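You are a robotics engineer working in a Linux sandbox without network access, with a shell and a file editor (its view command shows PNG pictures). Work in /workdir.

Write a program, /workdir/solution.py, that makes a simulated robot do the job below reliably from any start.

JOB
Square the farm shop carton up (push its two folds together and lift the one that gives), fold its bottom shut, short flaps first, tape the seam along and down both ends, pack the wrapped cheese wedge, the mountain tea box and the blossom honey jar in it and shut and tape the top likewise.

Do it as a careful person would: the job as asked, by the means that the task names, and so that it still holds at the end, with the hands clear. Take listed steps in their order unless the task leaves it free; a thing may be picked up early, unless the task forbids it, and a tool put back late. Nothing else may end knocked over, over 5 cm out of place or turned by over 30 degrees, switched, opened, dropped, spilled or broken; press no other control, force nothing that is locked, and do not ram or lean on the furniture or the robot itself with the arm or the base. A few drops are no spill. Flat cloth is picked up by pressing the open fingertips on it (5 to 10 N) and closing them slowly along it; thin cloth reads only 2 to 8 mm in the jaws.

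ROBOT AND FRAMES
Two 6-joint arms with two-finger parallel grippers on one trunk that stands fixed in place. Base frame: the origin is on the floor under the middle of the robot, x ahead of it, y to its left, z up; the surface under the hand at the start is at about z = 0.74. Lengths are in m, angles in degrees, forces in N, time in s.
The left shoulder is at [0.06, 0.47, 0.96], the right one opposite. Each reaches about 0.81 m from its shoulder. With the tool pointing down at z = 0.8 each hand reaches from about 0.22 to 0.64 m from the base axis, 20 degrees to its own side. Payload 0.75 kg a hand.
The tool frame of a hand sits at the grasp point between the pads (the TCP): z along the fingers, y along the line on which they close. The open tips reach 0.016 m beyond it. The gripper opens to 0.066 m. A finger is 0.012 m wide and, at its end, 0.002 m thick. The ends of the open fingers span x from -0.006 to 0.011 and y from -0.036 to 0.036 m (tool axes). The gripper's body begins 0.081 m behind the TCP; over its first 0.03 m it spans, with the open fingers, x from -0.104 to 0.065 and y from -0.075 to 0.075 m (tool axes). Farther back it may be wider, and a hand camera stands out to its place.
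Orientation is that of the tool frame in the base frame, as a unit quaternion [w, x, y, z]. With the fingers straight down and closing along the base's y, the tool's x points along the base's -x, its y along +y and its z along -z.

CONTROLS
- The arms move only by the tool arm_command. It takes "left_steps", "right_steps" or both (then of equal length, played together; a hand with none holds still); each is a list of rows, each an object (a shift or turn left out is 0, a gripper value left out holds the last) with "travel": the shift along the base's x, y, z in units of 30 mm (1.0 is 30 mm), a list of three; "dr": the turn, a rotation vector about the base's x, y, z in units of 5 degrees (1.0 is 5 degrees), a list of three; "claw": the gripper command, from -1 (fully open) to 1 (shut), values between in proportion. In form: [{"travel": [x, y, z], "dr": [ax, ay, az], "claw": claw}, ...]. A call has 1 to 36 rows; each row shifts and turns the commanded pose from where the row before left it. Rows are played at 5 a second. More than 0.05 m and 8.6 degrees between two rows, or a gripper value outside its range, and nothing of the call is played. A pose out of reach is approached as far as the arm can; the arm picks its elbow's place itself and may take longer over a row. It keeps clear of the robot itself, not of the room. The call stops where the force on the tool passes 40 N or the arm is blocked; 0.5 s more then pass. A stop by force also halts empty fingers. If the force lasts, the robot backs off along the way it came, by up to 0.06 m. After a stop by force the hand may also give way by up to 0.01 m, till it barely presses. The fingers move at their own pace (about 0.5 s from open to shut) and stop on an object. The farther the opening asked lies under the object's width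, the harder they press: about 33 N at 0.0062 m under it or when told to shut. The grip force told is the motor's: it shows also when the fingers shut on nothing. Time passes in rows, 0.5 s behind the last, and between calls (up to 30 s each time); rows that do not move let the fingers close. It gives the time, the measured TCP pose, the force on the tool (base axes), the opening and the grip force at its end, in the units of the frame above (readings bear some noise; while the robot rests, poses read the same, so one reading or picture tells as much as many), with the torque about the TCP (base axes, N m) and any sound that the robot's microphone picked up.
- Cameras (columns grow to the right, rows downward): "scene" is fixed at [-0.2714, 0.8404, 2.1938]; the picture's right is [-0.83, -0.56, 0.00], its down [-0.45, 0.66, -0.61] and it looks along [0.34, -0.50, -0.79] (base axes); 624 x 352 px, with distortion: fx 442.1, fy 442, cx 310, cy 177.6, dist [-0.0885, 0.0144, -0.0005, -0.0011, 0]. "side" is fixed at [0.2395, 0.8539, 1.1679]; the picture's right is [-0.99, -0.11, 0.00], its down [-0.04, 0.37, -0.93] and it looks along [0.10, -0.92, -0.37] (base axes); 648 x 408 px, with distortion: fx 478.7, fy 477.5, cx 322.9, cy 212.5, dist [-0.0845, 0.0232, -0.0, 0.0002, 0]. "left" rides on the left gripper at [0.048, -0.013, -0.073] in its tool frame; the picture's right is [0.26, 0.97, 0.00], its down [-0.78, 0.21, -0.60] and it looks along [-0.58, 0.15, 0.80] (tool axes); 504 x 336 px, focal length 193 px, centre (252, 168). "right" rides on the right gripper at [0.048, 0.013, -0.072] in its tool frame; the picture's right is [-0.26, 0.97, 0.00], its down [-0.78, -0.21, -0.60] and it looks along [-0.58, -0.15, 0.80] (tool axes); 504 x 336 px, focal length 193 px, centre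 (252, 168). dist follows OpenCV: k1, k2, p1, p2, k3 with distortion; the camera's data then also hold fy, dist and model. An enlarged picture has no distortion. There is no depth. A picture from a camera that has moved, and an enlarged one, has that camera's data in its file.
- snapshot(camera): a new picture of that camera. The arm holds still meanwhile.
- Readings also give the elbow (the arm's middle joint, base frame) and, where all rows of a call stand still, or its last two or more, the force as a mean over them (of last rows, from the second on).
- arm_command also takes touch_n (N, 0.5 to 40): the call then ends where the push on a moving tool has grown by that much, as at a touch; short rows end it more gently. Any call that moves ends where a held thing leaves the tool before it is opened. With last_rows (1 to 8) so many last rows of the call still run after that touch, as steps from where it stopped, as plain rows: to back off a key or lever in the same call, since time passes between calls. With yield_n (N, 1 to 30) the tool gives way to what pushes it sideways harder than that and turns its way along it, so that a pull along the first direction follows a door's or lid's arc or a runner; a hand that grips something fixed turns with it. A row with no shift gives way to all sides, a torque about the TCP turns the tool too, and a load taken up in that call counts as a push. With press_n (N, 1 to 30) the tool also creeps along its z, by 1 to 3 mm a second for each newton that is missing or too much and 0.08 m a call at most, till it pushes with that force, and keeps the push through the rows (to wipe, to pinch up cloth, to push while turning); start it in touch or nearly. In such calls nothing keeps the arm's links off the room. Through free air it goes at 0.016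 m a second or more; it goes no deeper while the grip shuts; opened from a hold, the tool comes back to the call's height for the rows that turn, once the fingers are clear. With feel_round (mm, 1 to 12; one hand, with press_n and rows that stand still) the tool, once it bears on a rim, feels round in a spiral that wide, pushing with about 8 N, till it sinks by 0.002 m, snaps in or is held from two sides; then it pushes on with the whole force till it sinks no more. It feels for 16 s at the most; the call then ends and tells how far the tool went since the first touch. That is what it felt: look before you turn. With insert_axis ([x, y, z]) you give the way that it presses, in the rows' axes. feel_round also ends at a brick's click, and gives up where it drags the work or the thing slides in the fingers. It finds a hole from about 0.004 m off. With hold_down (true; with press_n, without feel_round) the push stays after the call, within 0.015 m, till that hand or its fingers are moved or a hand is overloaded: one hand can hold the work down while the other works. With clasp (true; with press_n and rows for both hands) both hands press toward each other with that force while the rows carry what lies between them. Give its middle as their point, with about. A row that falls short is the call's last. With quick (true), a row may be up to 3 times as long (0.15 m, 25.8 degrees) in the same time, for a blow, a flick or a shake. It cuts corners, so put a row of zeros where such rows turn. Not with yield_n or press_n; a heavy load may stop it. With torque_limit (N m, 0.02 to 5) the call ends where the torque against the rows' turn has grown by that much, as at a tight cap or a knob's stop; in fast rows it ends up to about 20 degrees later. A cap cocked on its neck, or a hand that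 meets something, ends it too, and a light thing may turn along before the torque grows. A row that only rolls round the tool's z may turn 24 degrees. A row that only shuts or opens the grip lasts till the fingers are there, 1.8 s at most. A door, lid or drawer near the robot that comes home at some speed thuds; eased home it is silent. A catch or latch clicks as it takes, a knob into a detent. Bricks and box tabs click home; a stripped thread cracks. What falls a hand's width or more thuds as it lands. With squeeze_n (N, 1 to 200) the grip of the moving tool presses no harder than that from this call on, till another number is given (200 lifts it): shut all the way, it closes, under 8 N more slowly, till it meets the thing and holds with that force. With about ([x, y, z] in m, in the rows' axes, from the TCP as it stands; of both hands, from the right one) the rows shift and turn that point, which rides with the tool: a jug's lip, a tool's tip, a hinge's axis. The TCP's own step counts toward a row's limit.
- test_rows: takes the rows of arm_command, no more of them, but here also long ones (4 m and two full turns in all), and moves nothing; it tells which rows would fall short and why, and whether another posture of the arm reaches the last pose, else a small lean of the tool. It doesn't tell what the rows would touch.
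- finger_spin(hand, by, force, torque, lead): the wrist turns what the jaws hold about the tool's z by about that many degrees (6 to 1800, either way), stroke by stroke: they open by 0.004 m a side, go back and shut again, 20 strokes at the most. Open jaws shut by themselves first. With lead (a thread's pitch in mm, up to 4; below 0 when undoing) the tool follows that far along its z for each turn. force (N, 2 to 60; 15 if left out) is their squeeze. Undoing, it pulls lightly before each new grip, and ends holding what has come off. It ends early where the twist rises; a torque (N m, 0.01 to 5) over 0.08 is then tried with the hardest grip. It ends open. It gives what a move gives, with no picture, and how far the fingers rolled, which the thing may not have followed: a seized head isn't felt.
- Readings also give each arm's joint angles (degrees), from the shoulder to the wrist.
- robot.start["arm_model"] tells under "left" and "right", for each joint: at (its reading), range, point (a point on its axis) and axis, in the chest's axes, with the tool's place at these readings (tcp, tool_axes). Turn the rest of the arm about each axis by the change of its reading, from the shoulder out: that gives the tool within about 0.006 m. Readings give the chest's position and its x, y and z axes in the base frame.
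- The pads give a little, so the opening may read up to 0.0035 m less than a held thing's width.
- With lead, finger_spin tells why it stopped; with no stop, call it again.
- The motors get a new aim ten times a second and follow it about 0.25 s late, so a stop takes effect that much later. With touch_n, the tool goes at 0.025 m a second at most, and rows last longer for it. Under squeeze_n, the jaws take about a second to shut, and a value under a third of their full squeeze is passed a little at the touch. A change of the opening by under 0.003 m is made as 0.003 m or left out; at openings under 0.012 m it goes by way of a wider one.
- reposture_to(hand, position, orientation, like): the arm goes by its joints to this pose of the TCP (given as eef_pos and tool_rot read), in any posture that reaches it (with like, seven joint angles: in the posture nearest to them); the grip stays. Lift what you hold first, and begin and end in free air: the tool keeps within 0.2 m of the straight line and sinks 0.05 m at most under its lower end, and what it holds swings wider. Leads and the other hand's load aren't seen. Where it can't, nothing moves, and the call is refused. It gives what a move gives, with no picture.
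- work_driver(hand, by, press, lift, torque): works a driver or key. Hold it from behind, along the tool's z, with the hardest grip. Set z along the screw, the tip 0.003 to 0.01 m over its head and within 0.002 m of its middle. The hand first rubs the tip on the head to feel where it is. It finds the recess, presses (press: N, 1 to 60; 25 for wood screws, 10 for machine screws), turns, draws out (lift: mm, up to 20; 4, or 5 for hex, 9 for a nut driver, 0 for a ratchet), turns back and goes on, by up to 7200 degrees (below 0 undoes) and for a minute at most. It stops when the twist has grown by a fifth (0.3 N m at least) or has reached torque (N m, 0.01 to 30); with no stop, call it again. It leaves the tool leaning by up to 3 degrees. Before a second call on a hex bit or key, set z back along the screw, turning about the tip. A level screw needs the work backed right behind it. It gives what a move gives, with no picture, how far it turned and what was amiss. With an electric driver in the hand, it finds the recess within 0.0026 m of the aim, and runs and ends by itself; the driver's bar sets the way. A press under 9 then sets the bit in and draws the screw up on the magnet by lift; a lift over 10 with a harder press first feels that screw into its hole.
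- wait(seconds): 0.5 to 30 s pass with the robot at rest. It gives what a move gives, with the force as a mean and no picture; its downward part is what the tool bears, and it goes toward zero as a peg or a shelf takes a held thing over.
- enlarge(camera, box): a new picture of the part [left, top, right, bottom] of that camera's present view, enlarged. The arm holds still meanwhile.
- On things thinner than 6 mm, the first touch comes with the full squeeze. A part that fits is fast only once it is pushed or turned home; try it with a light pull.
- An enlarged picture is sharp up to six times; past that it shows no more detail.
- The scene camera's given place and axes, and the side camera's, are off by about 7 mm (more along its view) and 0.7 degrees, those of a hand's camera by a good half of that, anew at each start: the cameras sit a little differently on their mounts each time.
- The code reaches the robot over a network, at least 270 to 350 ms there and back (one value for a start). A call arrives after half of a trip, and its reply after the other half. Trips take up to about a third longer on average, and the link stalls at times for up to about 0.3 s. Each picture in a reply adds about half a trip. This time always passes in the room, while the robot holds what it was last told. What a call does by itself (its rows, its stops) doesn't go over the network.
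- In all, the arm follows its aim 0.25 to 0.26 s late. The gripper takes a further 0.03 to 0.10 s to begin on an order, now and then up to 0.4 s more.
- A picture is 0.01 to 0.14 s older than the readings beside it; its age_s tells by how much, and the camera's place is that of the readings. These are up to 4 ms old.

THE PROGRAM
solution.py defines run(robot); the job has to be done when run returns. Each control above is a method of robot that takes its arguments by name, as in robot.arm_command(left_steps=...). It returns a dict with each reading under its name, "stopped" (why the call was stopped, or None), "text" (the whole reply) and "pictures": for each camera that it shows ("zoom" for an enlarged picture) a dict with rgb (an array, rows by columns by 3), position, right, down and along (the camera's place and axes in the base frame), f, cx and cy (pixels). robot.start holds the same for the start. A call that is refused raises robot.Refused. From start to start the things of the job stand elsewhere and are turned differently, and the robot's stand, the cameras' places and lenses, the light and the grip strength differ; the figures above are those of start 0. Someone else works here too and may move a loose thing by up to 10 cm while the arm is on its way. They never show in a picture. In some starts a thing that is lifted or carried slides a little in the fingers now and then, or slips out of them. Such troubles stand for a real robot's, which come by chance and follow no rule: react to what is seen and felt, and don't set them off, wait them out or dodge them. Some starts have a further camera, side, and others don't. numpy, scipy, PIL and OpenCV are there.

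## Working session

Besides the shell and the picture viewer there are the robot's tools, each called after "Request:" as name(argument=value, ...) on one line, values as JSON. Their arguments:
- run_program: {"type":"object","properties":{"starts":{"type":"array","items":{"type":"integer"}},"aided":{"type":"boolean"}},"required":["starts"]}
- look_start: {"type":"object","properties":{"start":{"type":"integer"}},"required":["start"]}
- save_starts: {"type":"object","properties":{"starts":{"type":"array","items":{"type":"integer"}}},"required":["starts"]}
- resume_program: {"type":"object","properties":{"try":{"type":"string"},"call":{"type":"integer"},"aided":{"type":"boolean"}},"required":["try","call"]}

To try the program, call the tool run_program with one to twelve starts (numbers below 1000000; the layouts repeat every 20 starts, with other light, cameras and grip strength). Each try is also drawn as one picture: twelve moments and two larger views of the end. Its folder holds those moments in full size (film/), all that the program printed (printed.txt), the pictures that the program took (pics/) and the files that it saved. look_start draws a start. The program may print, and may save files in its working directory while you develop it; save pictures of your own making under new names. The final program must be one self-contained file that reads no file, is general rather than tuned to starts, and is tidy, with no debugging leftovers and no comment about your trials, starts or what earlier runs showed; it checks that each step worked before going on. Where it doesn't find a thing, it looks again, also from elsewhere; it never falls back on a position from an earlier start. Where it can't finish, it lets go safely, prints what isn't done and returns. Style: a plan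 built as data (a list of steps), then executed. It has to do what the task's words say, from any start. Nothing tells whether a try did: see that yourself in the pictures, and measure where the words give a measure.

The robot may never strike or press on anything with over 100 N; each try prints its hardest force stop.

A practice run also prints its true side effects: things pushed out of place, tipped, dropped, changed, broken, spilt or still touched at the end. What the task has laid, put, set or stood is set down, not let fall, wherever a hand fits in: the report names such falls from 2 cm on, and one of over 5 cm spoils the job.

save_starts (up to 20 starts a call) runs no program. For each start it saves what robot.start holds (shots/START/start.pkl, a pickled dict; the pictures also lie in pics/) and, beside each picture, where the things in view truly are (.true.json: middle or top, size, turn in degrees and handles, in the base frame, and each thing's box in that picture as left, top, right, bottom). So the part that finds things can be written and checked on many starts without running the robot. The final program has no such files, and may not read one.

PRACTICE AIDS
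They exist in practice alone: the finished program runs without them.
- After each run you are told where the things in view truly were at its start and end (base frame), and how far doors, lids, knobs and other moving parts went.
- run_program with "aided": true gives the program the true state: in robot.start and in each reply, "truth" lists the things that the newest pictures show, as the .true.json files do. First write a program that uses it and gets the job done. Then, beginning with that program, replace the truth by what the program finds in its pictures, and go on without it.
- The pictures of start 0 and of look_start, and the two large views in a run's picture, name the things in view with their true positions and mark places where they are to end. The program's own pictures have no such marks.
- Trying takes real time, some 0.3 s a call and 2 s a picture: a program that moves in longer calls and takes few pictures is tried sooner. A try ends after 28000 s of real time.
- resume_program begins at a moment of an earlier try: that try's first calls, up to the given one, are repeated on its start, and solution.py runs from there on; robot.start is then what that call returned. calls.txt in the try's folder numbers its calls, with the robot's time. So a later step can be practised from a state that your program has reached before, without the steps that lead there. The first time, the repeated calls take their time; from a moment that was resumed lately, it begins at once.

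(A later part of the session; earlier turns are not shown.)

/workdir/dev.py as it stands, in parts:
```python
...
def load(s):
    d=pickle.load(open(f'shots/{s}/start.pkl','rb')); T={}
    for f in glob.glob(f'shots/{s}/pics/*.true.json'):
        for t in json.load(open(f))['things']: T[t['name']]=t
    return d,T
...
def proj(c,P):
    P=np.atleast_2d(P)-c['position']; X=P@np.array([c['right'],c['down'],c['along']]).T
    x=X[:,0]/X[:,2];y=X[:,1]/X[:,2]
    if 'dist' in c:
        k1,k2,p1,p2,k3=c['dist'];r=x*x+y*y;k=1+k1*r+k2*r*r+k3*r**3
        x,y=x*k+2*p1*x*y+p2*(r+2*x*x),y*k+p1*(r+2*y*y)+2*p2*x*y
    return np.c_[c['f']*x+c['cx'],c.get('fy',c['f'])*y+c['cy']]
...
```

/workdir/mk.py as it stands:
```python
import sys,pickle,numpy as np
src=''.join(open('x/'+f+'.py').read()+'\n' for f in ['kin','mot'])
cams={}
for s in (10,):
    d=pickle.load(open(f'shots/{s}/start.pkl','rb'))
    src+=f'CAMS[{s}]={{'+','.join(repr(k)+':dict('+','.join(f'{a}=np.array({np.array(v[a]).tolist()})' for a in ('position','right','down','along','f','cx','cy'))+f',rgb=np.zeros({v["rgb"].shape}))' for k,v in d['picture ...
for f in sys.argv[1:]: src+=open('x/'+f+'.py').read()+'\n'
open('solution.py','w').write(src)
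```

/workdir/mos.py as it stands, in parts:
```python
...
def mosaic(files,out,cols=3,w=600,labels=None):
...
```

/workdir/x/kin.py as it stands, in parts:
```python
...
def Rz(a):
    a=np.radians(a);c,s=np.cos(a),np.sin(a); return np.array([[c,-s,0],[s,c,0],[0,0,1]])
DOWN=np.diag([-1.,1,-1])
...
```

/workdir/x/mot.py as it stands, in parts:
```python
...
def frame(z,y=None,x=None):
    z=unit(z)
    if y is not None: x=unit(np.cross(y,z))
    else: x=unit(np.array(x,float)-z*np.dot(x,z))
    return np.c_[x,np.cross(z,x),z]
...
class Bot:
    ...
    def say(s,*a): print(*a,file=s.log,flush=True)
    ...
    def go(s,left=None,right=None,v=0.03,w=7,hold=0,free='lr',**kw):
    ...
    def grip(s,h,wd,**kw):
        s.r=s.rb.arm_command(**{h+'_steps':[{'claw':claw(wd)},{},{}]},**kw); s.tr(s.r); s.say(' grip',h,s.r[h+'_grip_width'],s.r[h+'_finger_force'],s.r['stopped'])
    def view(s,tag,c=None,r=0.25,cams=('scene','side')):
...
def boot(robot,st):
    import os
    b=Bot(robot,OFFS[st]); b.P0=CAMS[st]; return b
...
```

```bash
cd /workdir; cat runs/010_start10/log.txt; ls runs/010_start10 runs/010_start10/film; cat dev.py mos.py; cat shots/10/*.true.json | head -150; ls shots/10 shots/10/*
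```

```text
 t3 l [0.383 0.111 0.819] e [-0.6  2.1 -0.9] [-0.2  0.4 -0. ] F [ 1. -2.  3.] w 0.066 q [-47  36  84  -2  60   3]
 t5 l [0.385 0.111 0.785] e [ 0.7  1.6 -0.5] [ 0.1  0.4 -0. ] F [ 1. -1.  4.] w 0.066 q [-47  40  84  -2  56   2]
 grip left 0.0498 22.7 None
 t11 l [0.298 0.389 0.81 ] e [-2.1 -0.7  0.5] [-0.   0.3  0.3] F [ 2. -0.  2.] w 0.0428 q [-18   4 141  -2  35 -19]
 t12 l [0.3   0.39  0.791] e [-0.2  0.   5.8] [ 0.2 -0.3  0.4] F [-5.  1. 34.] w 0.0428 q [-18   8 142  -1  30 -19]
 grip left 0.0657 0.1 None
 t15 l [0.3   0.389 0.901] e [-0.3 -1.4  1.2] [ 0.2 -0.1  0. ] F [-1. -0. -6.] w 0.0657 q [-18 -11 134  -2  56 -19]
 t19 l [0.372 0.003 0.891] e [-2.9  0.8 -6. ] [ 0.   0.1 -0.1] F [-7.  7.  2.] w 0.0 q [-46  29  93 -59  36  85]
 t19 r [ 0.375 -0.373  0.885] e [-2.1  0.3 -0. ] [-0.   0.3 -0.2] F [1. 1. 4.] w 0.066 q [  8   3 123  17  55  -7]
 t21 l [0.373 0.001 0.774] e [-1.6 -1.3 -3.1] [ 0.1  0.2 -0.6] F [-6.  7.  5.] w 0.0 q [-46  44  93 -79  30 110]
 t21 r [ 0.376 -0.375  0.787] e [-1.7 -1.5  2.1] [ 0.   0.4 -0.3] F [ 1. -0.  4.] w 0.066 q [  8  18 127  25  38 -19]
 t23 l [0.375 0.002 0.765] e [ 0.4 -1.   0.2] [-0.3 -0.3 -0.4] F [-6.  6.  5.] w 0.0 q [-45  45  93 -82  30 113]
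 t23 r [ 0.376 -0.373  0.772] e [-1.8 -0.4 -1.4] [0.1 0.5 0. ] F [ 1. -0.  4.] w 0.066 q [  8  21 127  27  36 -22]
 t24 l [0.376 0.002 0.758] e [ 1.3 -1.   3. ] [-0.3 -0.2 -0.1] F [-6.  7.  8.] w 0.0 q [-45  46  93 -83  30 115]
 t24 r [ 0.377 -0.374  0.766] e [-0.8 -0.4 -0.5] [ 0.1 -0.   0.1] F [-1. -0.  3.] w 0.066 q [  8  22 128  29  34 -23]
 t26 r [ 0.379 -0.357  0.767] e [1.6 1.4 0.2] [ 0.1 -0.1 -0. ] F [-6. -2.  4.] w 0.066 q [ 11  22 127  29  34 -20]
#  t26 [0.375, -0.125, 0.742] -90.0 0 bbf=0 btf=0 bw=178 fbf=0 ftf=0 lbf=0 ltf=0 lw=2 rbf=-0 rtf=-0 rw=2
 t27 r [ 0.38  -0.351  0.767] e [ 2.6 -0.5  0.4] [ 0.2 -0.1 -0. ] F [-4. -3.  4.] w 0.066 q [ 12  22 126  29  34 -19]
#  t27 [0.375, -0.122, 0.742] -90.0 0 bbf=0 btf=0 bw=178 fbf=0 ftf=0 lbf=0 ltf=0 lw=2 rbf=-0 rtf=-0 rw=2
 t28 r [ 0.382 -0.35   0.767] e [ 4.5 -3.7  0. ] [ 0.2  0.  -0.7] F [-4. -4.  3.] w 0.066 q [ 12  23 126  29  34 -18]
#  t28 [0.376, -0.122, 0.742] -90.0 0 bbf=0 btf=0 bw=178 fbf=0 ftf=0 lbf=0 ltf=0 lw=2 rbf=-0 rtf=-0 rw=2
 t30 r [ 0.383 -0.349  0.766] e [ 5.5 -7.2 -0.7] [ 0.1 -0.1 -0.9] F [-6. -7.  5.] w 0.066 q [ 12  23 126  28  34 -18]
#  t30 [0.377, -0.121, 0.742] -90.0 0 bbf=0 btf=0 bw=178 fbf=0 ftf=0 lbf=0 ltf=0 lw=2 rbf=-0 rtf=-0 rw=2
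 t31 r [ 0.384 -0.348  0.766] e [ 6.4 -9.6 -0.8] [-0.1 -0.1 -1.4] F [-5. -8.  4.] w 0.066 q [ 12  23 125  28  34 -17]
#  t31 [0.379, -0.119, 0.742] -90.0 0 bbf=0 btf=0 bw=178 fbf=0 ftf=0 lbf=0 ltf=0 lw=2 rbf=-0 rtf=-0 rw=2
# push t31 [0.379, -0.119, 0.742] -90.0 0 bbf=0 btf=0 bw=178 fbf=0 ftf=0 lbf=0 ltf=0 lw=2 rbf=-0 rtf=-0 rw=2
 t33 r [ 0.384 -0.347  0.778] e [ 6.4 -7.2 -0.9] [-0.2 -0.4 -0.7] F [ 3. -5. -7.] w 0.066 q [ 13  21 125  26  35 -15]
# a5 t33 [0.38, -0.119, 0.745] -90.0 2 bbf=0 btf=0 bw=178 fbf=0 ftf=0 lbf=0 ltf=0 lw=2 rbf=-0 rtf=-0 rw=2
 t35 r [ 0.383 -0.346  0.79 ] e [ 5.1 -8.1 -0.9] [-0.6 -0.2 -0.7] F [ 1. -6. -7.] w 0.066 q [ 13  19 125  24  37 -13]
# a10 t35 [0.379, -0.119, 0.749] -91.0 4 bbf=0 btf=0 bw=178 fbf=0 ftf=0 lbf=0 ltf=0 lw=2 rbf=-0 rtf=-0 rw=2
 t37 r [ 0.384 -0.344  0.812] e [  6.9 -11.9  -2.1] [-0.5 -0.1 -0.8] F [-0. -8. -7.] w 0.066 q [ 13  15 124  22  41  -9]
# a20 t37 [0.38, -0.118, 0.756] -90.0 7 bbf=0 btf=0 bw=178 fbf=0 ftf=0 lbf=0 ltf=0 lw=2 rbf=-0 rtf=-0 rw=2
 t40 r [ 0.388 -0.338  0.843] e [ 10.5 -22.8  -0.9] [-1.1 -0.5 -1.7] F [  0. -14.  -4.] w 0.066 q [ 15  11 122  18  46  -3]
# a35 t40 [0.382, -0.117, 0.765] -90.0 12 bbf=0 btf=0 bw=178 fbf=0 ftf=0 lbf=0 ltf=0 lw=2 rbf=-0 rtf=-0 rw=2
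 t43 r [ 0.394 -0.324  0.868] e [ 16.4 -33.7  -0.1] [-1.6 -0.7 -2.6] F [  2. -18.   0.] w 0.0661 q [ 17   9 119  15  49   4]
# a50 t43 [0.39, -0.108, 0.772] -91.0 16 bbf=0 btf=0 bw=178 fbf=0 ftf=0 lbf=0 ltf=0 lw=2 rbf=-0 rtf=-0 rw=2
STOP stopped in row 5 (right hand): the arm was blocked (hand on something outside); the commanded pose is now the measured one
 t46 r [ 0.404 -0.318  0.88 ] e [ 26.5 -70.4  -7.4] [-2.5 -1.5 -3.8] F [3. 0. 3.] w 0.066 q [ 18   9 116  13  51   8]
# a70 t46 [0.395, -0.106, 0.776] -89.0 18 bbf=0 btf=0 bw=178 fbf=0 ftf=0 lbf=0 ltf=0 lw=2 rbf=-0 rtf=-0 rw=2
 t51 r [ 0.399 -0.225  0.899] e [ 21.1 -24.5   7.3] [ 0.1 -1.8 -2.9] F [ -7. -21.  14.] w 0.0661 q [ 31  12 108  13  52  20]
# a90 t51 [0.409, -0.077, 0.804] -92.0 35 bbf=0 btf=0 bw=178 fbf=0 ftf=0 lbf=0 ltf=0 lw=2 rbf=-0 rtf=-0 rw=2
 t54 r [ 0.408 -0.214  0.901] e [ 30.8 -38.3  12.3] [-0.1 -2.6 -3.2] F [-12. -31.  21.] w 0.0661 q [ 32  13 105  12  52  22]
# a100 t54 [0.418, -0.068, 0.805] -93.0 35 bbf=0 btf=0 bw=178 fbf=0 ftf=0 lbf=0 ltf=0 lw=2 rbf=-0 rtf=-0 rw=2
 t57 r [ 0.377 -0.256  0.952] e [-0.1 -3.1 -3.4] [-0.1  0.1 -0.2] F [ 7.  3. -2.] w 0.066 q [ 27   3 109  13  63  17]
# rel t57 [0.391, -0.091, 0.805] -92.0 35 bbf=0 btf=0 bw=178 fbf=0 ftf=0 lbf=0 ltf=0 lw=2 rbf=-0 rtf=-0 rw=2
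runs/010_start10:
calls.txt
film
film.png
log.txt
pics
printed.txt
solution.py
v00_push_left.png
v00_push_right.png
v01_a5_side.png
v02_a10_side.png
v03_a20_left.png
v03_a20_right.png
v03_a20_scene.png
v04_a35_side.png
v05_a50_left.png
v05_a50_right.png
v05_a50_scene.png
v06_a70_side.png
v07_a90_left.png
v07_a90_right.png
v07_a90_scene.png
v08_a100_side.png
v09_rel_scene.png
v09_rel_side.png

runs/010_start10/film:
00_0s.png
01_7s.png
02_12s.png
03_19s.png
04_26s.png
05_31s.png
06_31s.png
07_37s.png
08_43s.png
09_51s.png
10_57s.png
11_58s.png
import pickle, cv2, numpy as np, json, glob
from scipy.spatial.transform import Rotation as Ro
from mos import mosaic
def load(s):
    d=pickle.load(open(f'shots/{s}/start.pkl','rb')); T={}
    for f in glob.glob(f'shots/{s}/pics/*.true.json'):
        for t in json.load(open(f))['things']: T[t['name']]=t
    return d,T
def loadpic(f):
    c=json.load(open(f[:-4]+'.json'))
    c={k:(np.array(v) if isinstance(v,list) else v) for k,v in c.items()}
    c['rgb']=cv2.imread(f)[:,:,::-1].copy(); return c
def proj(c,P):
    P=np.atleast_2d(P)-c['position']; X=P@np.array([c['right'],c['down'],c['along']]).T
    x=X[:,0]/X[:,2];y=X[:,1]/X[:,2]
    if 'dist' in c:
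        k1,k2,p1,p2,k3=c['dist'];r=x*x+y*y;k=1+k1*r+k2*r*r+k3*r**3
        x,y=x*k+2*p1*x*y+p2*(r+2*x*x),y*k+p1*(r+2*y*y)+2*p2*x*y
    return np.c_[c['f']*x+c['cx'],c.get('fy',c['f'])*y+c['cy']]
def ray(c,uv):
    x=(uv[0]-c['cx'])/c['f'];y=(uv[1]-c['cy'])/c.get('fy',c['f'])
    if 'dist' in c:
        x,y=cv2.undistortPoints(np.array([[[x,y]]],float),np.eye(3),np.array(c['dist'],float))[0,0]
    d=x*np.array(c['right'])+y*np.array(c['down'])+np.array(c['along']); return d/np.linalg.norm(d)
def hit(c,uv,z):
    d=ray(c,uv); return c['position']+d*(z-c['position'][2])/d[2]
def draw(im,c,P,col=(0,255,0),sc=1,closed=True):
    q=(proj(c,P)+0.5)*sc-0.5
    cv2.polylines(im,[np.int32(np.clip(q,-1e4,1e4)*16)],closed,col,1,cv2.LINE_AA,4)
import cv2,numpy as np,sys,glob
def mosaic(files,out,cols=3,w=600,labels=None):
    ims=[]
    for i,f in enumerate(files):
        im=cv2.imread(f) if isinstance(f,str) else f
        im=cv2.resize(im,(w,int(im.shape[0]*w/im.shape[1])),interpolation=cv2.INTER_AREA if w<im.shape[1] else cv2.INTER_CUBIC)
        lab=labels[i] if labels else (f.split('/')[-1][:-4] if isinstance(f,str) else str(i))
        cv2.putText(im,lab,(4,16),0,0.55,(255,255,255),3);cv2.putText(im,lab,(4,16),0,0.55,(0,0,200),1)
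        ims.append(im)
    rows=[]
    for i in range(0,len(ims),cols):
        r=ims[i:i+cols];H=max(a.shape[0] for a in r)
        r=[cv2.copyMakeBorder(a,0,H-a.shape[0],0,0,0) for a in r]
        while len(r)<min(cols,len(ims)): r.append(np.zeros_like(r[0]))
        rows.append(np.hstack(r))
    cv2.imwrite(out,np.vstack(rows))
if __name__=='__main__':
    mosaic(sys.argv[3:],'v/a.png',int(sys.argv[1]),int(sys.argv[2]))
shots/10/start.pkl

shots/10:
pics
start.pkl

shots/10/pics:
000_left.json
000_left.png
000_left.true.json
000_right.json
000_right.png
000_right.true.json
000_scene.json
000_scene.png
000_scene.true.json
000_side.json
000_side.png
000_side.true.jsoncat: 'shots/10/*.true.json': No such file or directory
```

View /workdir/start0/pics/000_scene.png

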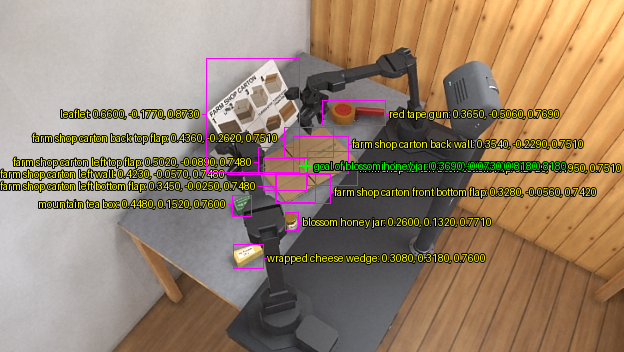

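```bash
cd /workdir; python3 -c "
from dev import *
d,T=load(10)
for k,v in T.items(): print({a:b for a,b in v.items() if a!='box'})
"; python3 mos.py 3 640 runs/010_start10/v00_push_left.png runs/010_start10/v00_push_right.png runs/010_start10/v03_a20_right.png runs/010_start10/v05_a50_left.png runs/010_start10/v05_a50_right.png runs/010_start10/v09_rel_scene.png
```

```text
{'name': 'farm shop carton', 'centre': [0.375, -0.125, 0.742], 'size': [0.22, 0.101, 0.004], 'yaw': -90.0, 'tilt': 0, 'foot_top_z': [0.74, 0.743]}
{'name': 'wrapped cheese wedge', 'centre': [0.377, 0.276, 0.76], 'size': [0.12, 0.052, 0.04], 'yaw': -153.0, 'tilt': 0, 'foot_top_z': [0.74, 0.78]}
{'name': 'farm shop carton inside', 'top': [0.33, -0.125, 0.818], 'size': [0.208, 0.138], 'yaw': -90.0}
{'name': 'mountain tea box', 'centre': [0.527, 0.107, 0.76], 'size': [0.11, 0.052, 0.04], 'yaw': -171.0, 'tilt': 0, 'foot_top_z': [0.74, 0.78]}
{'name': 'blossom honey jar', 'centre': [0.384, 0.109, 0.771], 'size': [0.052, 0.052, 0.062], 'yaw': -175.0, 'tilt': 0, 'foot_top_z': [0.74, 0.802]}
{'name': 'farm shop carton left bottom flap', 'centre': [0.29, -0.09, 0.748], 'handles': [[0.26, -0.114, 0.749]], 'moves': 'turns', 'axis': [0.0, -1.0, 0.03], 'pivot': [0.328, -0.09, 0.748], 'now': 0.0, 'shut_open': [90.0, 0.0]}
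{'name': 'farm shop carton left wall', 'centre': [0.375, -0.09, 0.748], 'moves': 'turns', 'axis': [-1.0, 0.0, 0.0], 'pivot': [0.375, -0.165, 0.749], 'now': 2.0, 'shut_open': [90.0, 0.0]}
{'name': 'farm shop carton front bottom flap', 'centre': [0.286, -0.125, 0.742], 'handles': [[0.256, -0.089, 0.742]], 'moves': 'turns', 'axis': [0.0, 1.0, 0.0], 'pivot': [0.324, -0.125, 0.742], 'now': 0.0, 'shut_open': [90.0, 0.0]}
{'name': 'farm shop carton left top flap', 'centre': [0.46, -0.09, 0.748], 'handles': [[0.49, -0.09, 0.748]], 'moves': 'turns', 'axis': [0.0, 1.0, -0.03], 'pivot': [0.422, -0.09, 0.748], 'now': 0.0, 'shut_open': [90.0, 0.0]}
{'name': 'farm shop carton front top flap', 'centre': [0.464, -0.125, 0.742], 'handles': [[0.494, -0.125, 0.742]], 'moves': 'turns', 'axis': [0.0, -1.0, 0.0], 'pivot': [0.426, -0.125, 0.742], 'now': 0.0, 'shut_open': [90.0, 0.0]}
{'name': 'farm shop carton back bottom flap', 'centre': [0.286, -0.275, 0.751], 'handles': [[0.256, -0.311, 0.751]], 'moves': 'turns', 'axis': [0.0, -1.0, 0.0], 'pivot': [0.324, -0.275, 0.751], 'now': 0.0, 'shut_open': [90.0, 0.0]}
{'name': 'farm shop carton back wall', 'centre': [0.375, -0.275, 0.751], 'moves': 'turns', 'axis': [-1.0, 0.0, 0.0], 'pivot': [0.375, -0.385, 0.749], 'now': 178.0, 'shut_open': [90.0, 0.0]}
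{'name': 'farm shop carton right bottom flap', 'centre': [0.29, -0.31, 0.744], 'handles': [[0.26, -0.286, 0.744]], 'moves': 'turns', 'axis': [0.0, 1.0, -0.03], 'pivot': [0.328, -0.31, 0.744], 'now': -0.0, 'shut_open': [90.0, 0.0]}
{'name': 'farm shop carton right wall', 'centre': [0.375, -0.31, 0.744], 'moves': 'turns', 'axis': [-1.0, 0.0, 0.0], 'pivot': [0.375, -0.235, 0.743], 'now': 2.0, 'shut_open': [90.0, 0.0]}
{'name': 'farm shop carton back top flap', 'centre': [0.464, -0.275, 0.751], 'handles': [[0.494, -0.275, 0.751]], 'moves': 'turns', 'axis': [0.0, 1.0, 0.0], 'pivot': [0.426, -0.275, 0.751], 'now': 0.0, 'shut_open': [90.0, 0.0]}
{'name': 'farm shop carton right top flap', 'centre': [0.46, -0.31, 0.744], 'handles': [[0.49, -0.31, 0.744]], 'moves': 'turns', 'axis': [0.0, -1.0, 0.03], 'pivot': [0.422, -0.31, 0.744], 'now': -0.0, 'shut_open': [90.0, 0.0]}
```

View /workdir/v/a.png

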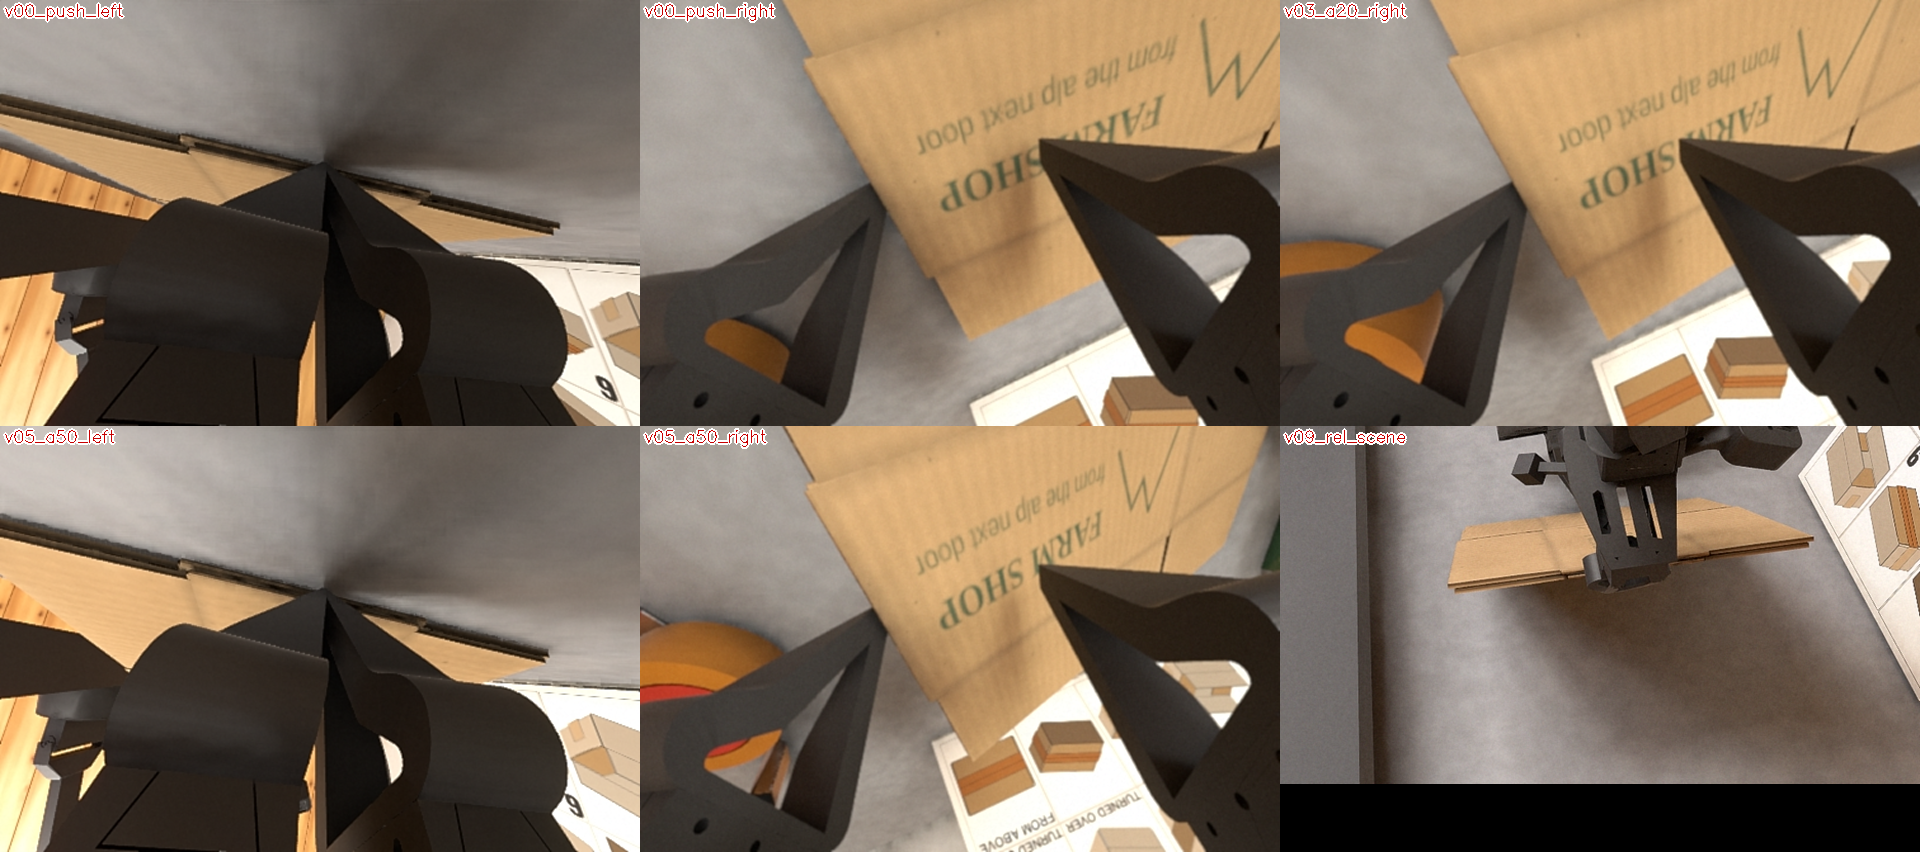

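```bash
cd /workdir; cat > grid.py <<'E'
from dev import *
import sys
ims=[];S=[int(a) for a in sys.argv[1:]]
for s in S:
    d,T=load(s); c=d['pictures']['scene']
    xs=np.arange(1.1,-0.1,-0.0033); ys=np.arange(1.1,-1.1,-0.0033)
    X,Y=np.meshgrid(xs,ys,indexing='ij'); uv=proj(c,np.c_[X.ravel(),Y.ravel(),np.full(X.size,0.74)]).reshape(*X.shape,2).astype(np.float32)
    im=cv2.remap(c['rgb'][:,:,::-1],uv[...,0],uv[...,1],cv2.INTER_LINEAR)
    for x in np.arange(0,1.1,0.2):
        for y in np.arange(-1,1.01,0.2): cv2.circle(im,(int((1.1-y)/.0033),int((1.1-x)/.0033)),2,(0,0,255) if abs(y)<.01 or x<.01 else (0,255,0),-1)
    ims.append(im)
mosaic(ims,'v/a.png',4,500,[str(s) for s in S])
E
python3 grid.py $(seq 0 19)
```

```text
(no output)
```

View /workdir/v/a.png

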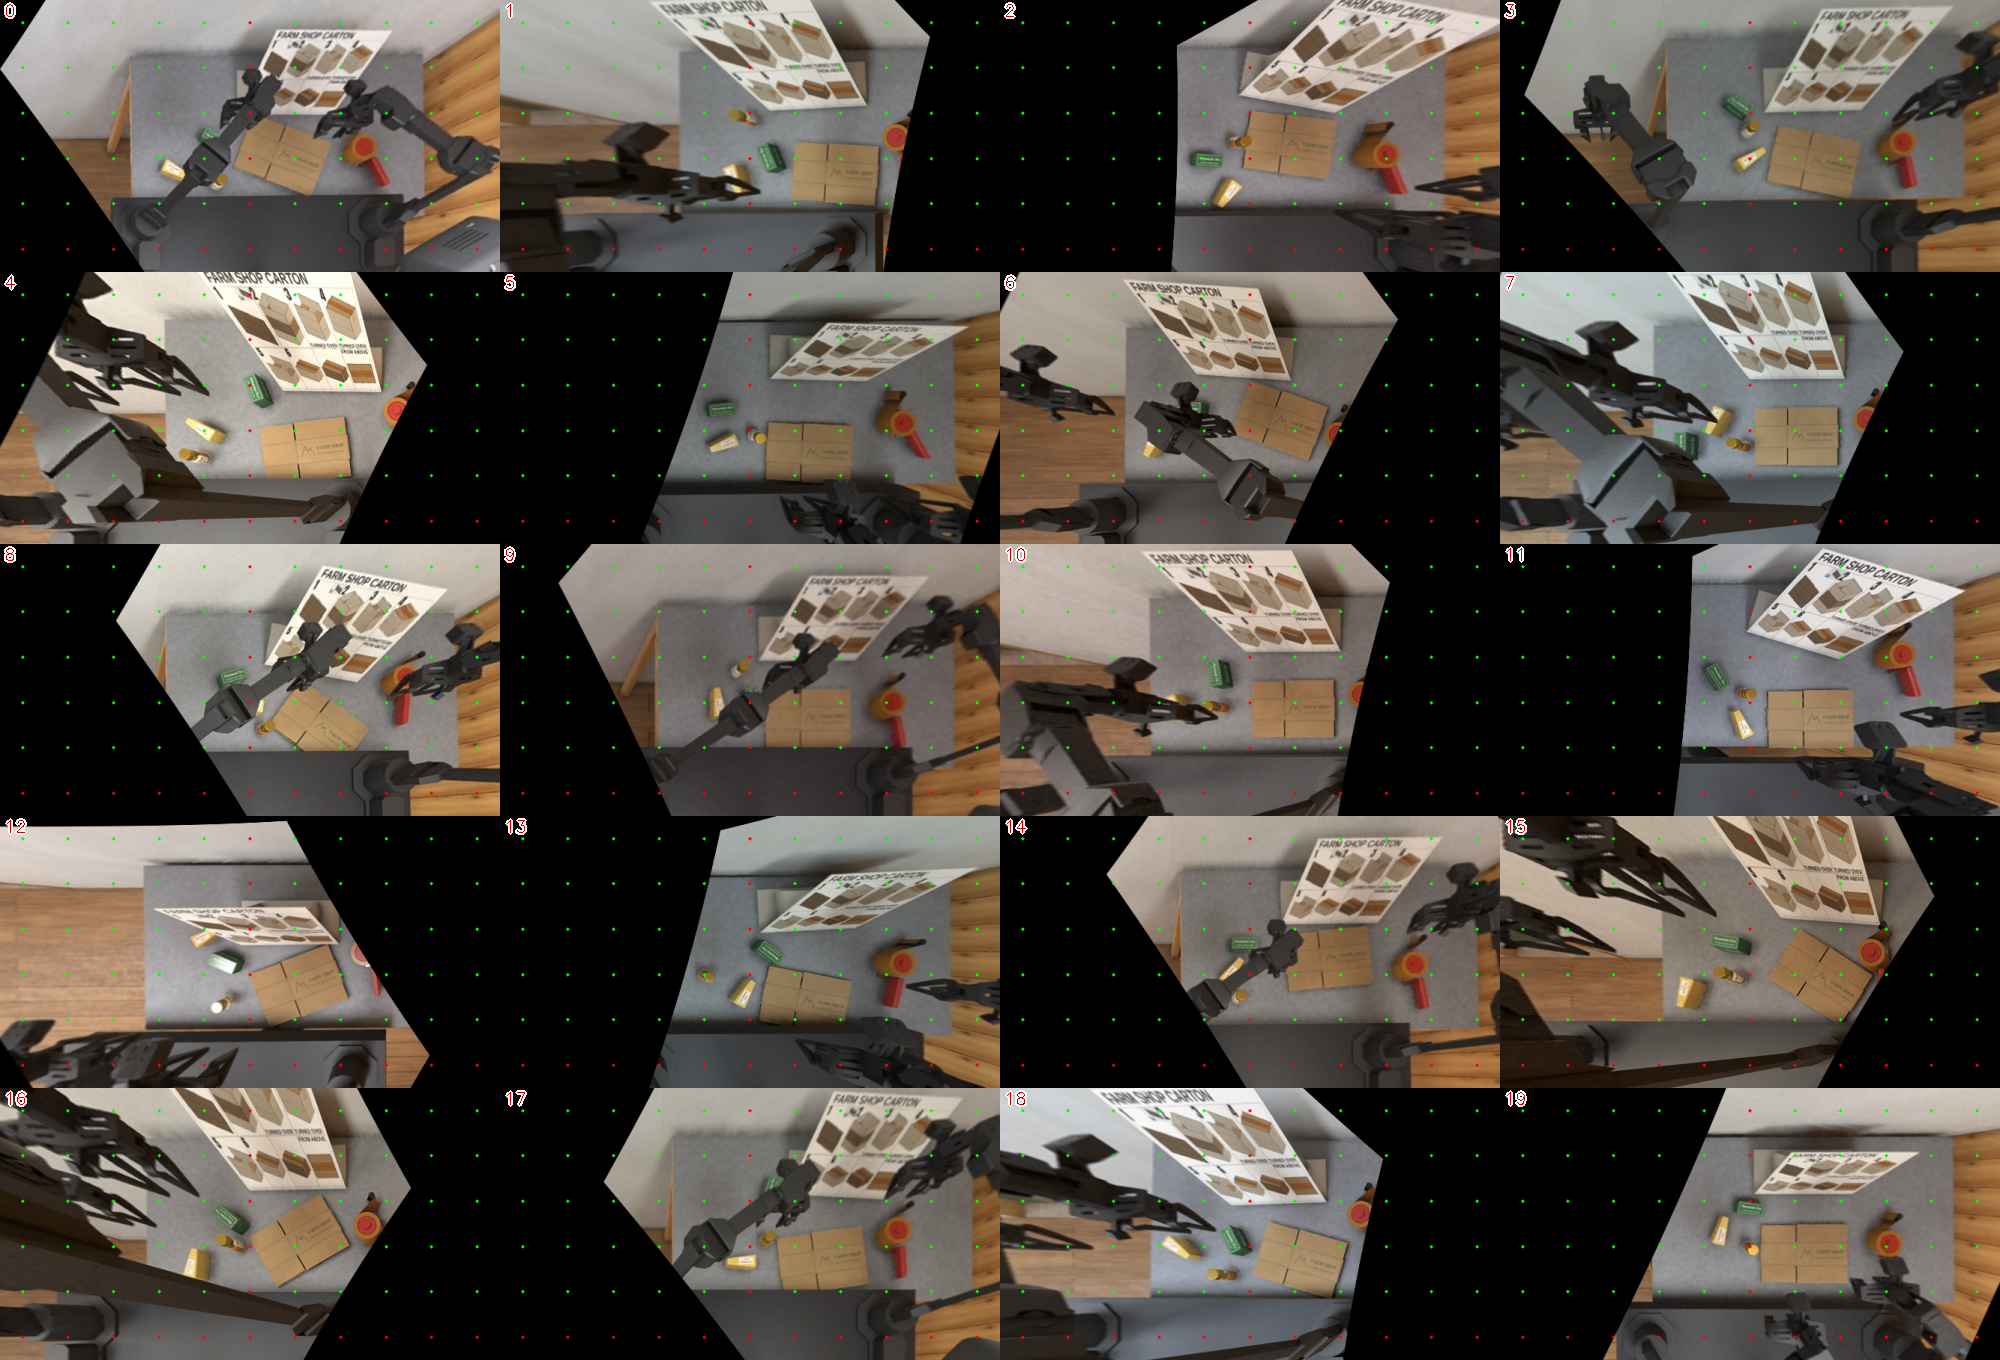

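```bash
cd /workdir
cat > x/lib.py <<'E'
A=np.array
tip=lambda p,R,o=(0,0,0.016):(A(p)-R@A(o),R)
def dirv(az,tilt):
    a,t=np.radians(az),np.radians(tilt); return A([np.cos(a)*np.sin(t),np.sin(a)*np.sin(t),-np.cos(t)])
def carry(b,h,p,yaw,q,yaw2,z,zs=0.88):
    R=Rz(yaw)@DOWN; R2=Rz(yaw2)@DOWN
    b.go(**{h:[([*p,zs],R,0.066),([*p,z+0.04],R)]},hold=2); b.go(**{h:([*p,z],R)},v=0.012,hold=1); b.grip(h,0.0,squeeze_n=15); b.grip(h,0.0)
    b.go(**{h:[([*p,zs],R),([*q,zs],R2),([*q,z+0.02],R2)]}); b.go(**{h:([*q,z+0.001],R2)},v=0.008); b.grip(h,0.066,squeeze_n=200); b.go(**{h:([*q,zs],R2)})
def ang(b,n='right wall'): return b.T[n]['now']
def cpos(b): return A(b.T['farm shop carton']['centre'])
E
cat > x/e5.py <<'E'
def run(robot):
    b=boot(robot,10); b.verbose=False
    carry(b,'left',(0.527,0.107),9,(0.58,0.30),9,0.765)
    carry(b,'left',(0.377,0.276),27,(0.44,0.37),0,0.765)
    carry(b,'left',(0.384,0.109),-40,(0.30,0.38),-10,0.775)
    b.verbose=True; x0=0.375
    R=frame(dirv(90,10),x=[0,1,0])
    b.go(left=([0.36,0.25,0.92],DOWN),right=[tip([x0,-0.405,0.86],R),tip([x0,-0.405,0.76],R)],hold=1)
    b.go(right=tip([x0,-0.405,0.7435],R),v=0.006,hold=1)
    b.go(right=tip([x0,-0.28,0.7435],R),v=0.012)
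    b.go(right=tip([x0,-0.30,0.76],R),v=0.012)
    b.view('moved',[0.375,0,0.76],cams=('scene',))
    yl=cpos(b)[1]+0.11; yr=yl-0.37; x0=cpos(b)[0]
    RL=frame(dirv(-90,24),x=[0,1,0]); ol=(-0.003,0,0.016)
    RR=frame(dirv(90,23),x=[0,1,0]); o=(0.008,0,0.016)
    b.go(left=[tip([x0,yl+0.006,0.86],RL,ol),tip([x0,yl+0.006,0.76],RL,ol)],right=tip([x0,yr-0.01,0.76],RR,o),hold=1)
    b.go(left=tip([x0,yl+0.006,0.75],RL,ol),right=tip([x0,yr-0.01,0.749],RR,o),v=0.005,hold=1)
    b.go(left=tip([x0,yl+0.006,0.740],RL,ol),right=tip([x0,yr-0.01,0.749],RR,o),v=0.005,free='r')
    for d in (0.015,0.03,0.045):
        b.go(right=tip([x0,yr+d,0.749],RR,o),v=0.006,hold=1,free=''); b.view('p%d'%(d*1000),cams=('left','right')); b.say(ang(b))
        b.go(right=tip([x0,yr+d,0.769],RR,o),v=0.005,hold=1,free=''); b.view('l%d'%(d*1000),cams=('right',)); b.say(ang(b))
        if ang(b)>4: break
        b.go(right=tip([x0,yr+d,0.749],RR,o),v=0.005,hold=1,free='')
    else: return
    yh=cpos(b)[1]-0.11; x0=cpos(b)[0]
    for a in (20,35,50,70,90):
        r=0.142
        b.go(right=tip([x0,yh-r*np.cos(np.radians(a)),0.744+r*np.sin(np.radians(a))],RR,o),v=0.008,hold=1,free='')
        b.view('a%d'%a,cams=('right',))
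    b.view('end',[0.375,0,0.8],cams=('scene','side'))
E
python3 mk.py lib e5
```

```text
(no output)
```

Request:
run_program(starts=[10], aided=true)

```text
start 10: the program ran to its end; ended at 91 s after 50 calls; force stops 0; side effects: parcel is still touched; parcel back is still touched; picture: runs/011_start10/film.png
truly, at the start (base frame, m): farm shop carton middle [0.375, -0.125, 0.742], turned -90.0 degrees; wrapped cheese wedge middle [0.377, 0.276, 0.76], turned -153.0 degrees; farm shop carton inside top [0.33, -0.125, 0.818], turned -90.0 degrees; mountain tea box middle [0.527, 0.107, 0.76], turned -171.0 degrees; blossom honey jar middle [0.384, 0.109, 0.771], turned -175.0 degrees; farm shop carton left bottom flap middle [0.29, -0.09, 0.748], turned to 0.0 degrees (shut 90.0, open 0.0); farm shop carton left wall middle [0.375, -0.09, 0.748], turned to 2.0 degrees (shut 90.0, open 0.0); farm shop carton front bottom flap middle [0.286, -0.125, 0.742], turned to 0.0 degrees (shut 90.0, open 0.0); farm shop carton left top flap middle [0.46, -0.09, 0.748], turned to 0.0 degrees (shut 90.0, open 0.0); farm shop carton front top flap middle [0.464, -0.125, 0.742], turned to 0.0 degrees (shut 90.0, open 0.0); farm shop carton back bottom flap middle [0.286, -0.275, 0.751], turned to 0.0 degrees (shut 90.0, open 0.0); farm shop carton back wall middle [0.375, -0.275, 0.751], turned to 178.0 degrees (shut 90.0, open 0.0); farm shop carton right bottom flap middle [0.29, -0.31, 0.744], turned to -0.0 degrees (shut 90.0, open 0.0); farm shop carton right wall middle [0.375, -0.31, 0.744], turned to 2.0 degrees (shut 90.0, open 0.0); farm shop carton back top flap middle [0.464, -0.275, 0.751], turned to 0.0 degrees (shut 90.0, open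 0.0); farm shop carton right top flap middle [0.46, -0.31, 0.744], turned to -0.0 degrees (shut 90.0, open 0.0)
truly, at the end (base frame, m): farm shop carton middle [0.376, -0.007, 0.746], turned -90.0 degrees; wrapped cheese wedge middle [0.441, 0.368, 0.76], turned 180.0 degrees; farm shop carton inside top [0.332, -0.01, 0.822], turned -90.0 degrees; mountain tea box middle [0.58, 0.296, 0.76], turned -171.0 degrees; blossom honey jar middle [0.3, 0.38, 0.771], turned -145.0 degrees; farm shop carton right wall middle [0.378, -0.193, 0.742], turned to 2.0 degrees (shut 90.0, open 0.0); farm shop carton left wall middle [0.376, 0.027, 0.753], turned to 2.0 degrees (shut 90.0, open 0.0); farm shop carton back wall middle [0.377, -0.158, 0.749], turned to 178.0 degrees (shut 90.0, open 0.0); farm shop carton right bottom flap middle [0.293, -0.193, 0.742], turned to 0.0 degrees (shut 90.0, open 0.0); farm shop carton right top flap middle [0.463, -0.192, 0.742], turned to 0.0 degrees (shut 90.0, open 0.0); farm shop carton left top flap middle [0.461, 0.028, 0.753], turned to 0.0 degrees (shut 90.0, open 0.0); farm shop carton back bottom flap middle [0.289, -0.158, 0.749], turned to 0.0 degrees (shut 90.0, open 0.0); farm shop carton left bottom flap middle [0.291, 0.027, 0.753], turned to 0.0 degrees (shut 90.0, open 0.0); farm shop carton back top flap middle [0.466, -0.157, 0.749], turned to 0.0 degrees (shut 90.0, open 0.0); farm shop carton front top flap middle [0.465, -0.007, 0.746], turned to 0.0 degrees (shut 90.0, open 0.0); farm shop carton front bottom flap middle [0.287, -0.008, 0.746], turned to 0.0 degrees (shut 90.0, open 0.0)
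truly, parts that move: farm shop carton left bottom flap turns from 90 (shut) to 0 (open) degrees: 0 at the start, 0 to 0 on the way, 0 at the end; farm shop carton left wall turns from 90 (shut) to 0 (open) degrees: 2 at the start, 2 to 2 on the way, 2 at the end; farm shop carton front bottom flap turns from 90 (shut) to 0 (open) degrees: 0 at the start, 0 to 0 on the way, 0 at the end; farm shop carton left top flap turns from 90 (shut) to 0 (open) degrees: 0 at the start, 0 to 0 on the way, 0 at the end; farm shop carton front top flap turns from 90 (shut) to 0 (open) degrees: 0 at the start, 0 to 0 on the way, 0 at the end; farm shop carton back bottom flap turns from 90 (shut) to 0 (open) degrees: 0 at the start, 0 to 0 on the way, 0 at the end; farm shop carton back wall turns from 90 (shut) to 0 (open) degrees: 178 at the start, 178 to 178 on the way, 178 at the end; farm shop carton right bottom flap turns from 90 (shut) to 0 (open) degrees: -0 at the start, -0 to -0 on the way, 0 at the end
```

```bash
cd /workdir; cut -c1-130 runs/011_start10/log.txt | tail -32; cat runs/011_start10/calls.txt | cut -c1-100 | sed -n 26,40p; python3 mos.py 3 600 runs/011_start10/v0{1,3,5}_p*_left.png runs/011_start10/v0{1,3,5}_p*_right.png
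```

```text
 t57 r [ 0.371 -0.409  0.776] e [-3.8 -1.   0. ] [-0.2  0.4 -0.5] F [2. 0. 4.] w 0.066 q [  6  18 129  14  35  79]
 t58 r [ 0.371 -0.409  0.759] e [-3.9 -1.  -0.3] [-0.1  0.4 -0.2] F [-1. -1.  4.] w 0.066 q [  6  22 129  15  32  76]
 t61 r [ 0.379 -0.281  0.761] e [3.6 1.4 2. ] [ 0.1 -0.3  0.5] F [-6. -3.  2.] w 0.066 q [ 27  25 120  13  33  99]
 t63 r [ 0.375 -0.305  0.774] e [-0.  -2.1 -2.2] [-0.2 -0.   0.2] F [ 6.  3. -7.] w 0.066 q [ 24  22 122  13  34  96]
# moved t63 [0.376, -0.013, 0.742] -90.0 0 bbf=0 btf=0 bw=178 fbf=0 ftf=0 lbf=0 ltf=0 lw=2 rbf=-0 rtf=-0 rw=2
 t68 l [0.374 0.112 0.773] e [-2.5 -0.4 -0.2] [-0.3  0.3 -0.4] F [ 2. -0.  4.] w 0.066 q [-41  34 104 -39  31  79]
 t68 r [ 0.375 -0.295  0.772] e [-0.6  1.3 -0. ] [ 0.1  0.2 -0.3] F [-0. -0.  3.] w 0.066 q [ 18  23 125  40  34  67]
 t70 l [0.373 0.113 0.762] e [-2.6  0.8 -1.3] [-0.   0.3  0. ] F [-1.  2.  4.] w 0.066 q [-41  35 104 -40  30  80]
 t70 r [ 0.375 -0.296  0.761] e [-0.7  0.6  0.5] [-0.1 -0.1 -0.1] F [ 0. -0.  4.] w 0.066 q [ 18  25 125  42  33  64]
 t71 l [0.374 0.113 0.758] e [-2.   1.1  5. ] [0.  0.6 0.1] F [-16.  15.  21.] w 0.0638 q [-41  36 104 -40  30  80]
 t71 r [ 0.375 -0.296  0.761] e [-0.7  0.5  0.2] [ 0.  -0.2  0. ] F [1. 1. 4.] w 0.066 q [ 18  25 125  43  33  64]
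 t73 r [ 0.38  -0.277  0.76 ] e [ 4.  -5.1 -0.4] [-0.2 -0.4  0.1] F [-5. -7.  5.] w 0.066 q [ 21  26 123  42  32  68]
# p15 t73 [0.378, -0.006, 0.742] -91.0 0 bbf=0 btf=0 bw=178 fbf=0 ftf=0 lbf=0 ltf=0 lw=2 rbf=-0 rtf=-0 rw=2
2.0
 t75 r [ 0.378 -0.27   0.781] e [2.  1.9 0.5] [ 0.1 -0.4  0.3] F [ 2.  1. -7.] w 0.066 q [ 22  23 123  38  34  73]
# l15 t75 [0.376, -0.007, 0.742] -90.0 0 bbf=0 btf=0 bw=178 fbf=0 ftf=0 lbf=0 ltf=0 lw=2 rbf=-0 rtf=-0 rw=2
2.0
 t78 r [ 0.378 -0.27   0.762] e [1.8 1.4 1.1] [-0.2 -0.   0.3] F [-5. -3.  4.] w 0.066 q [ 22  26 123  41  32  69]
 t79 r [ 0.379 -0.258  0.762] e [ 3.  -1.5  1. ] [-0.2 -0.3 -0.3] F [-5. -3.  5.] w 0.066 q [ 24  27 122  41  32  72]
# p30 t79 [0.376, -0.007, 0.746] -90.0 2 bbf=0 btf=0 bw=178 fbf=0 ftf=0 lbf=0 ltf=0 lw=2 rbf=0 rtf=-0 rw=2
2.0
 t82 r [ 0.378 -0.255  0.78 ] e [ 1.6  2.  -0.5] [-0.2 -0.   0.2] F [ 1. -0. -7.] w 0.066 q [ 24  24 121  37  34  76]
# l30 t82 [0.376, -0.008, 0.746] -90.0 2 bbf=0 btf=0 bw=178 fbf=0 ftf=0 lbf=0 ltf=0 lw=2 rbf=0 rtf=0 rw=2
2.0
 t84 r [ 0.38  -0.254  0.762] e [3.7 2.5 1.1] [ 0.  -0.6  0.3] F [-1. -2.  5.] w 0.066 q [ 24  27 121  41  32  71]
 t86 r [ 0.379 -0.241  0.762] e [2.5 0.9 1.7] [ 0.1 -0.3  0.2] F [-6. -3.  4.] w 0.066 q [ 26  27 120  41  32  74]
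# p45 t86 [0.376, -0.008, 0.746] -90.0 2 bbf=0 btf=0 bw=178 fbf=0 ftf=0 lbf=0 ltf=0 lw=2 rbf=0 rtf=0 rw=2
2.0
 t89 r [ 0.379 -0.24   0.781] e [2.7 1.9 0.1] [ 0.1 -0.4  0. ] F [ 4.  2. -7.] w 0.066 q [ 27  24 120  38  34  78]
# l45 t89 [0.376, -0.008, 0.746] -90.0 2 bbf=0 btf=0 bw=178 fbf=0 ftf=0 lbf=0 ltf=0 lw=2 rbf=0 rtf=0 rw=2
2.0
 t91 r [ 0.379 -0.239  0.762] e [3.  2.4 1.2] [ 0.2 -0.5  0.5] F [-3. -2.  7.] w 0.066 q [ 27  27 120  41  31  74]
26 58.3 s arm_command
27 61.4 s arm_command
28 62.8 s arm_command
29 63.1 s enlarge
30 67.9 s arm_command
31 69.5 s arm_command
32 70.7 s arm_command
33 72.7 s arm_command
34 73.0 s snapshot
35 73.4 s snapshot
36 75.4 s arm_command
37 75.7 s snapshot
38 77.7 s arm_command
39 79.3 s arm_command
40 79.6 s snapshot
```

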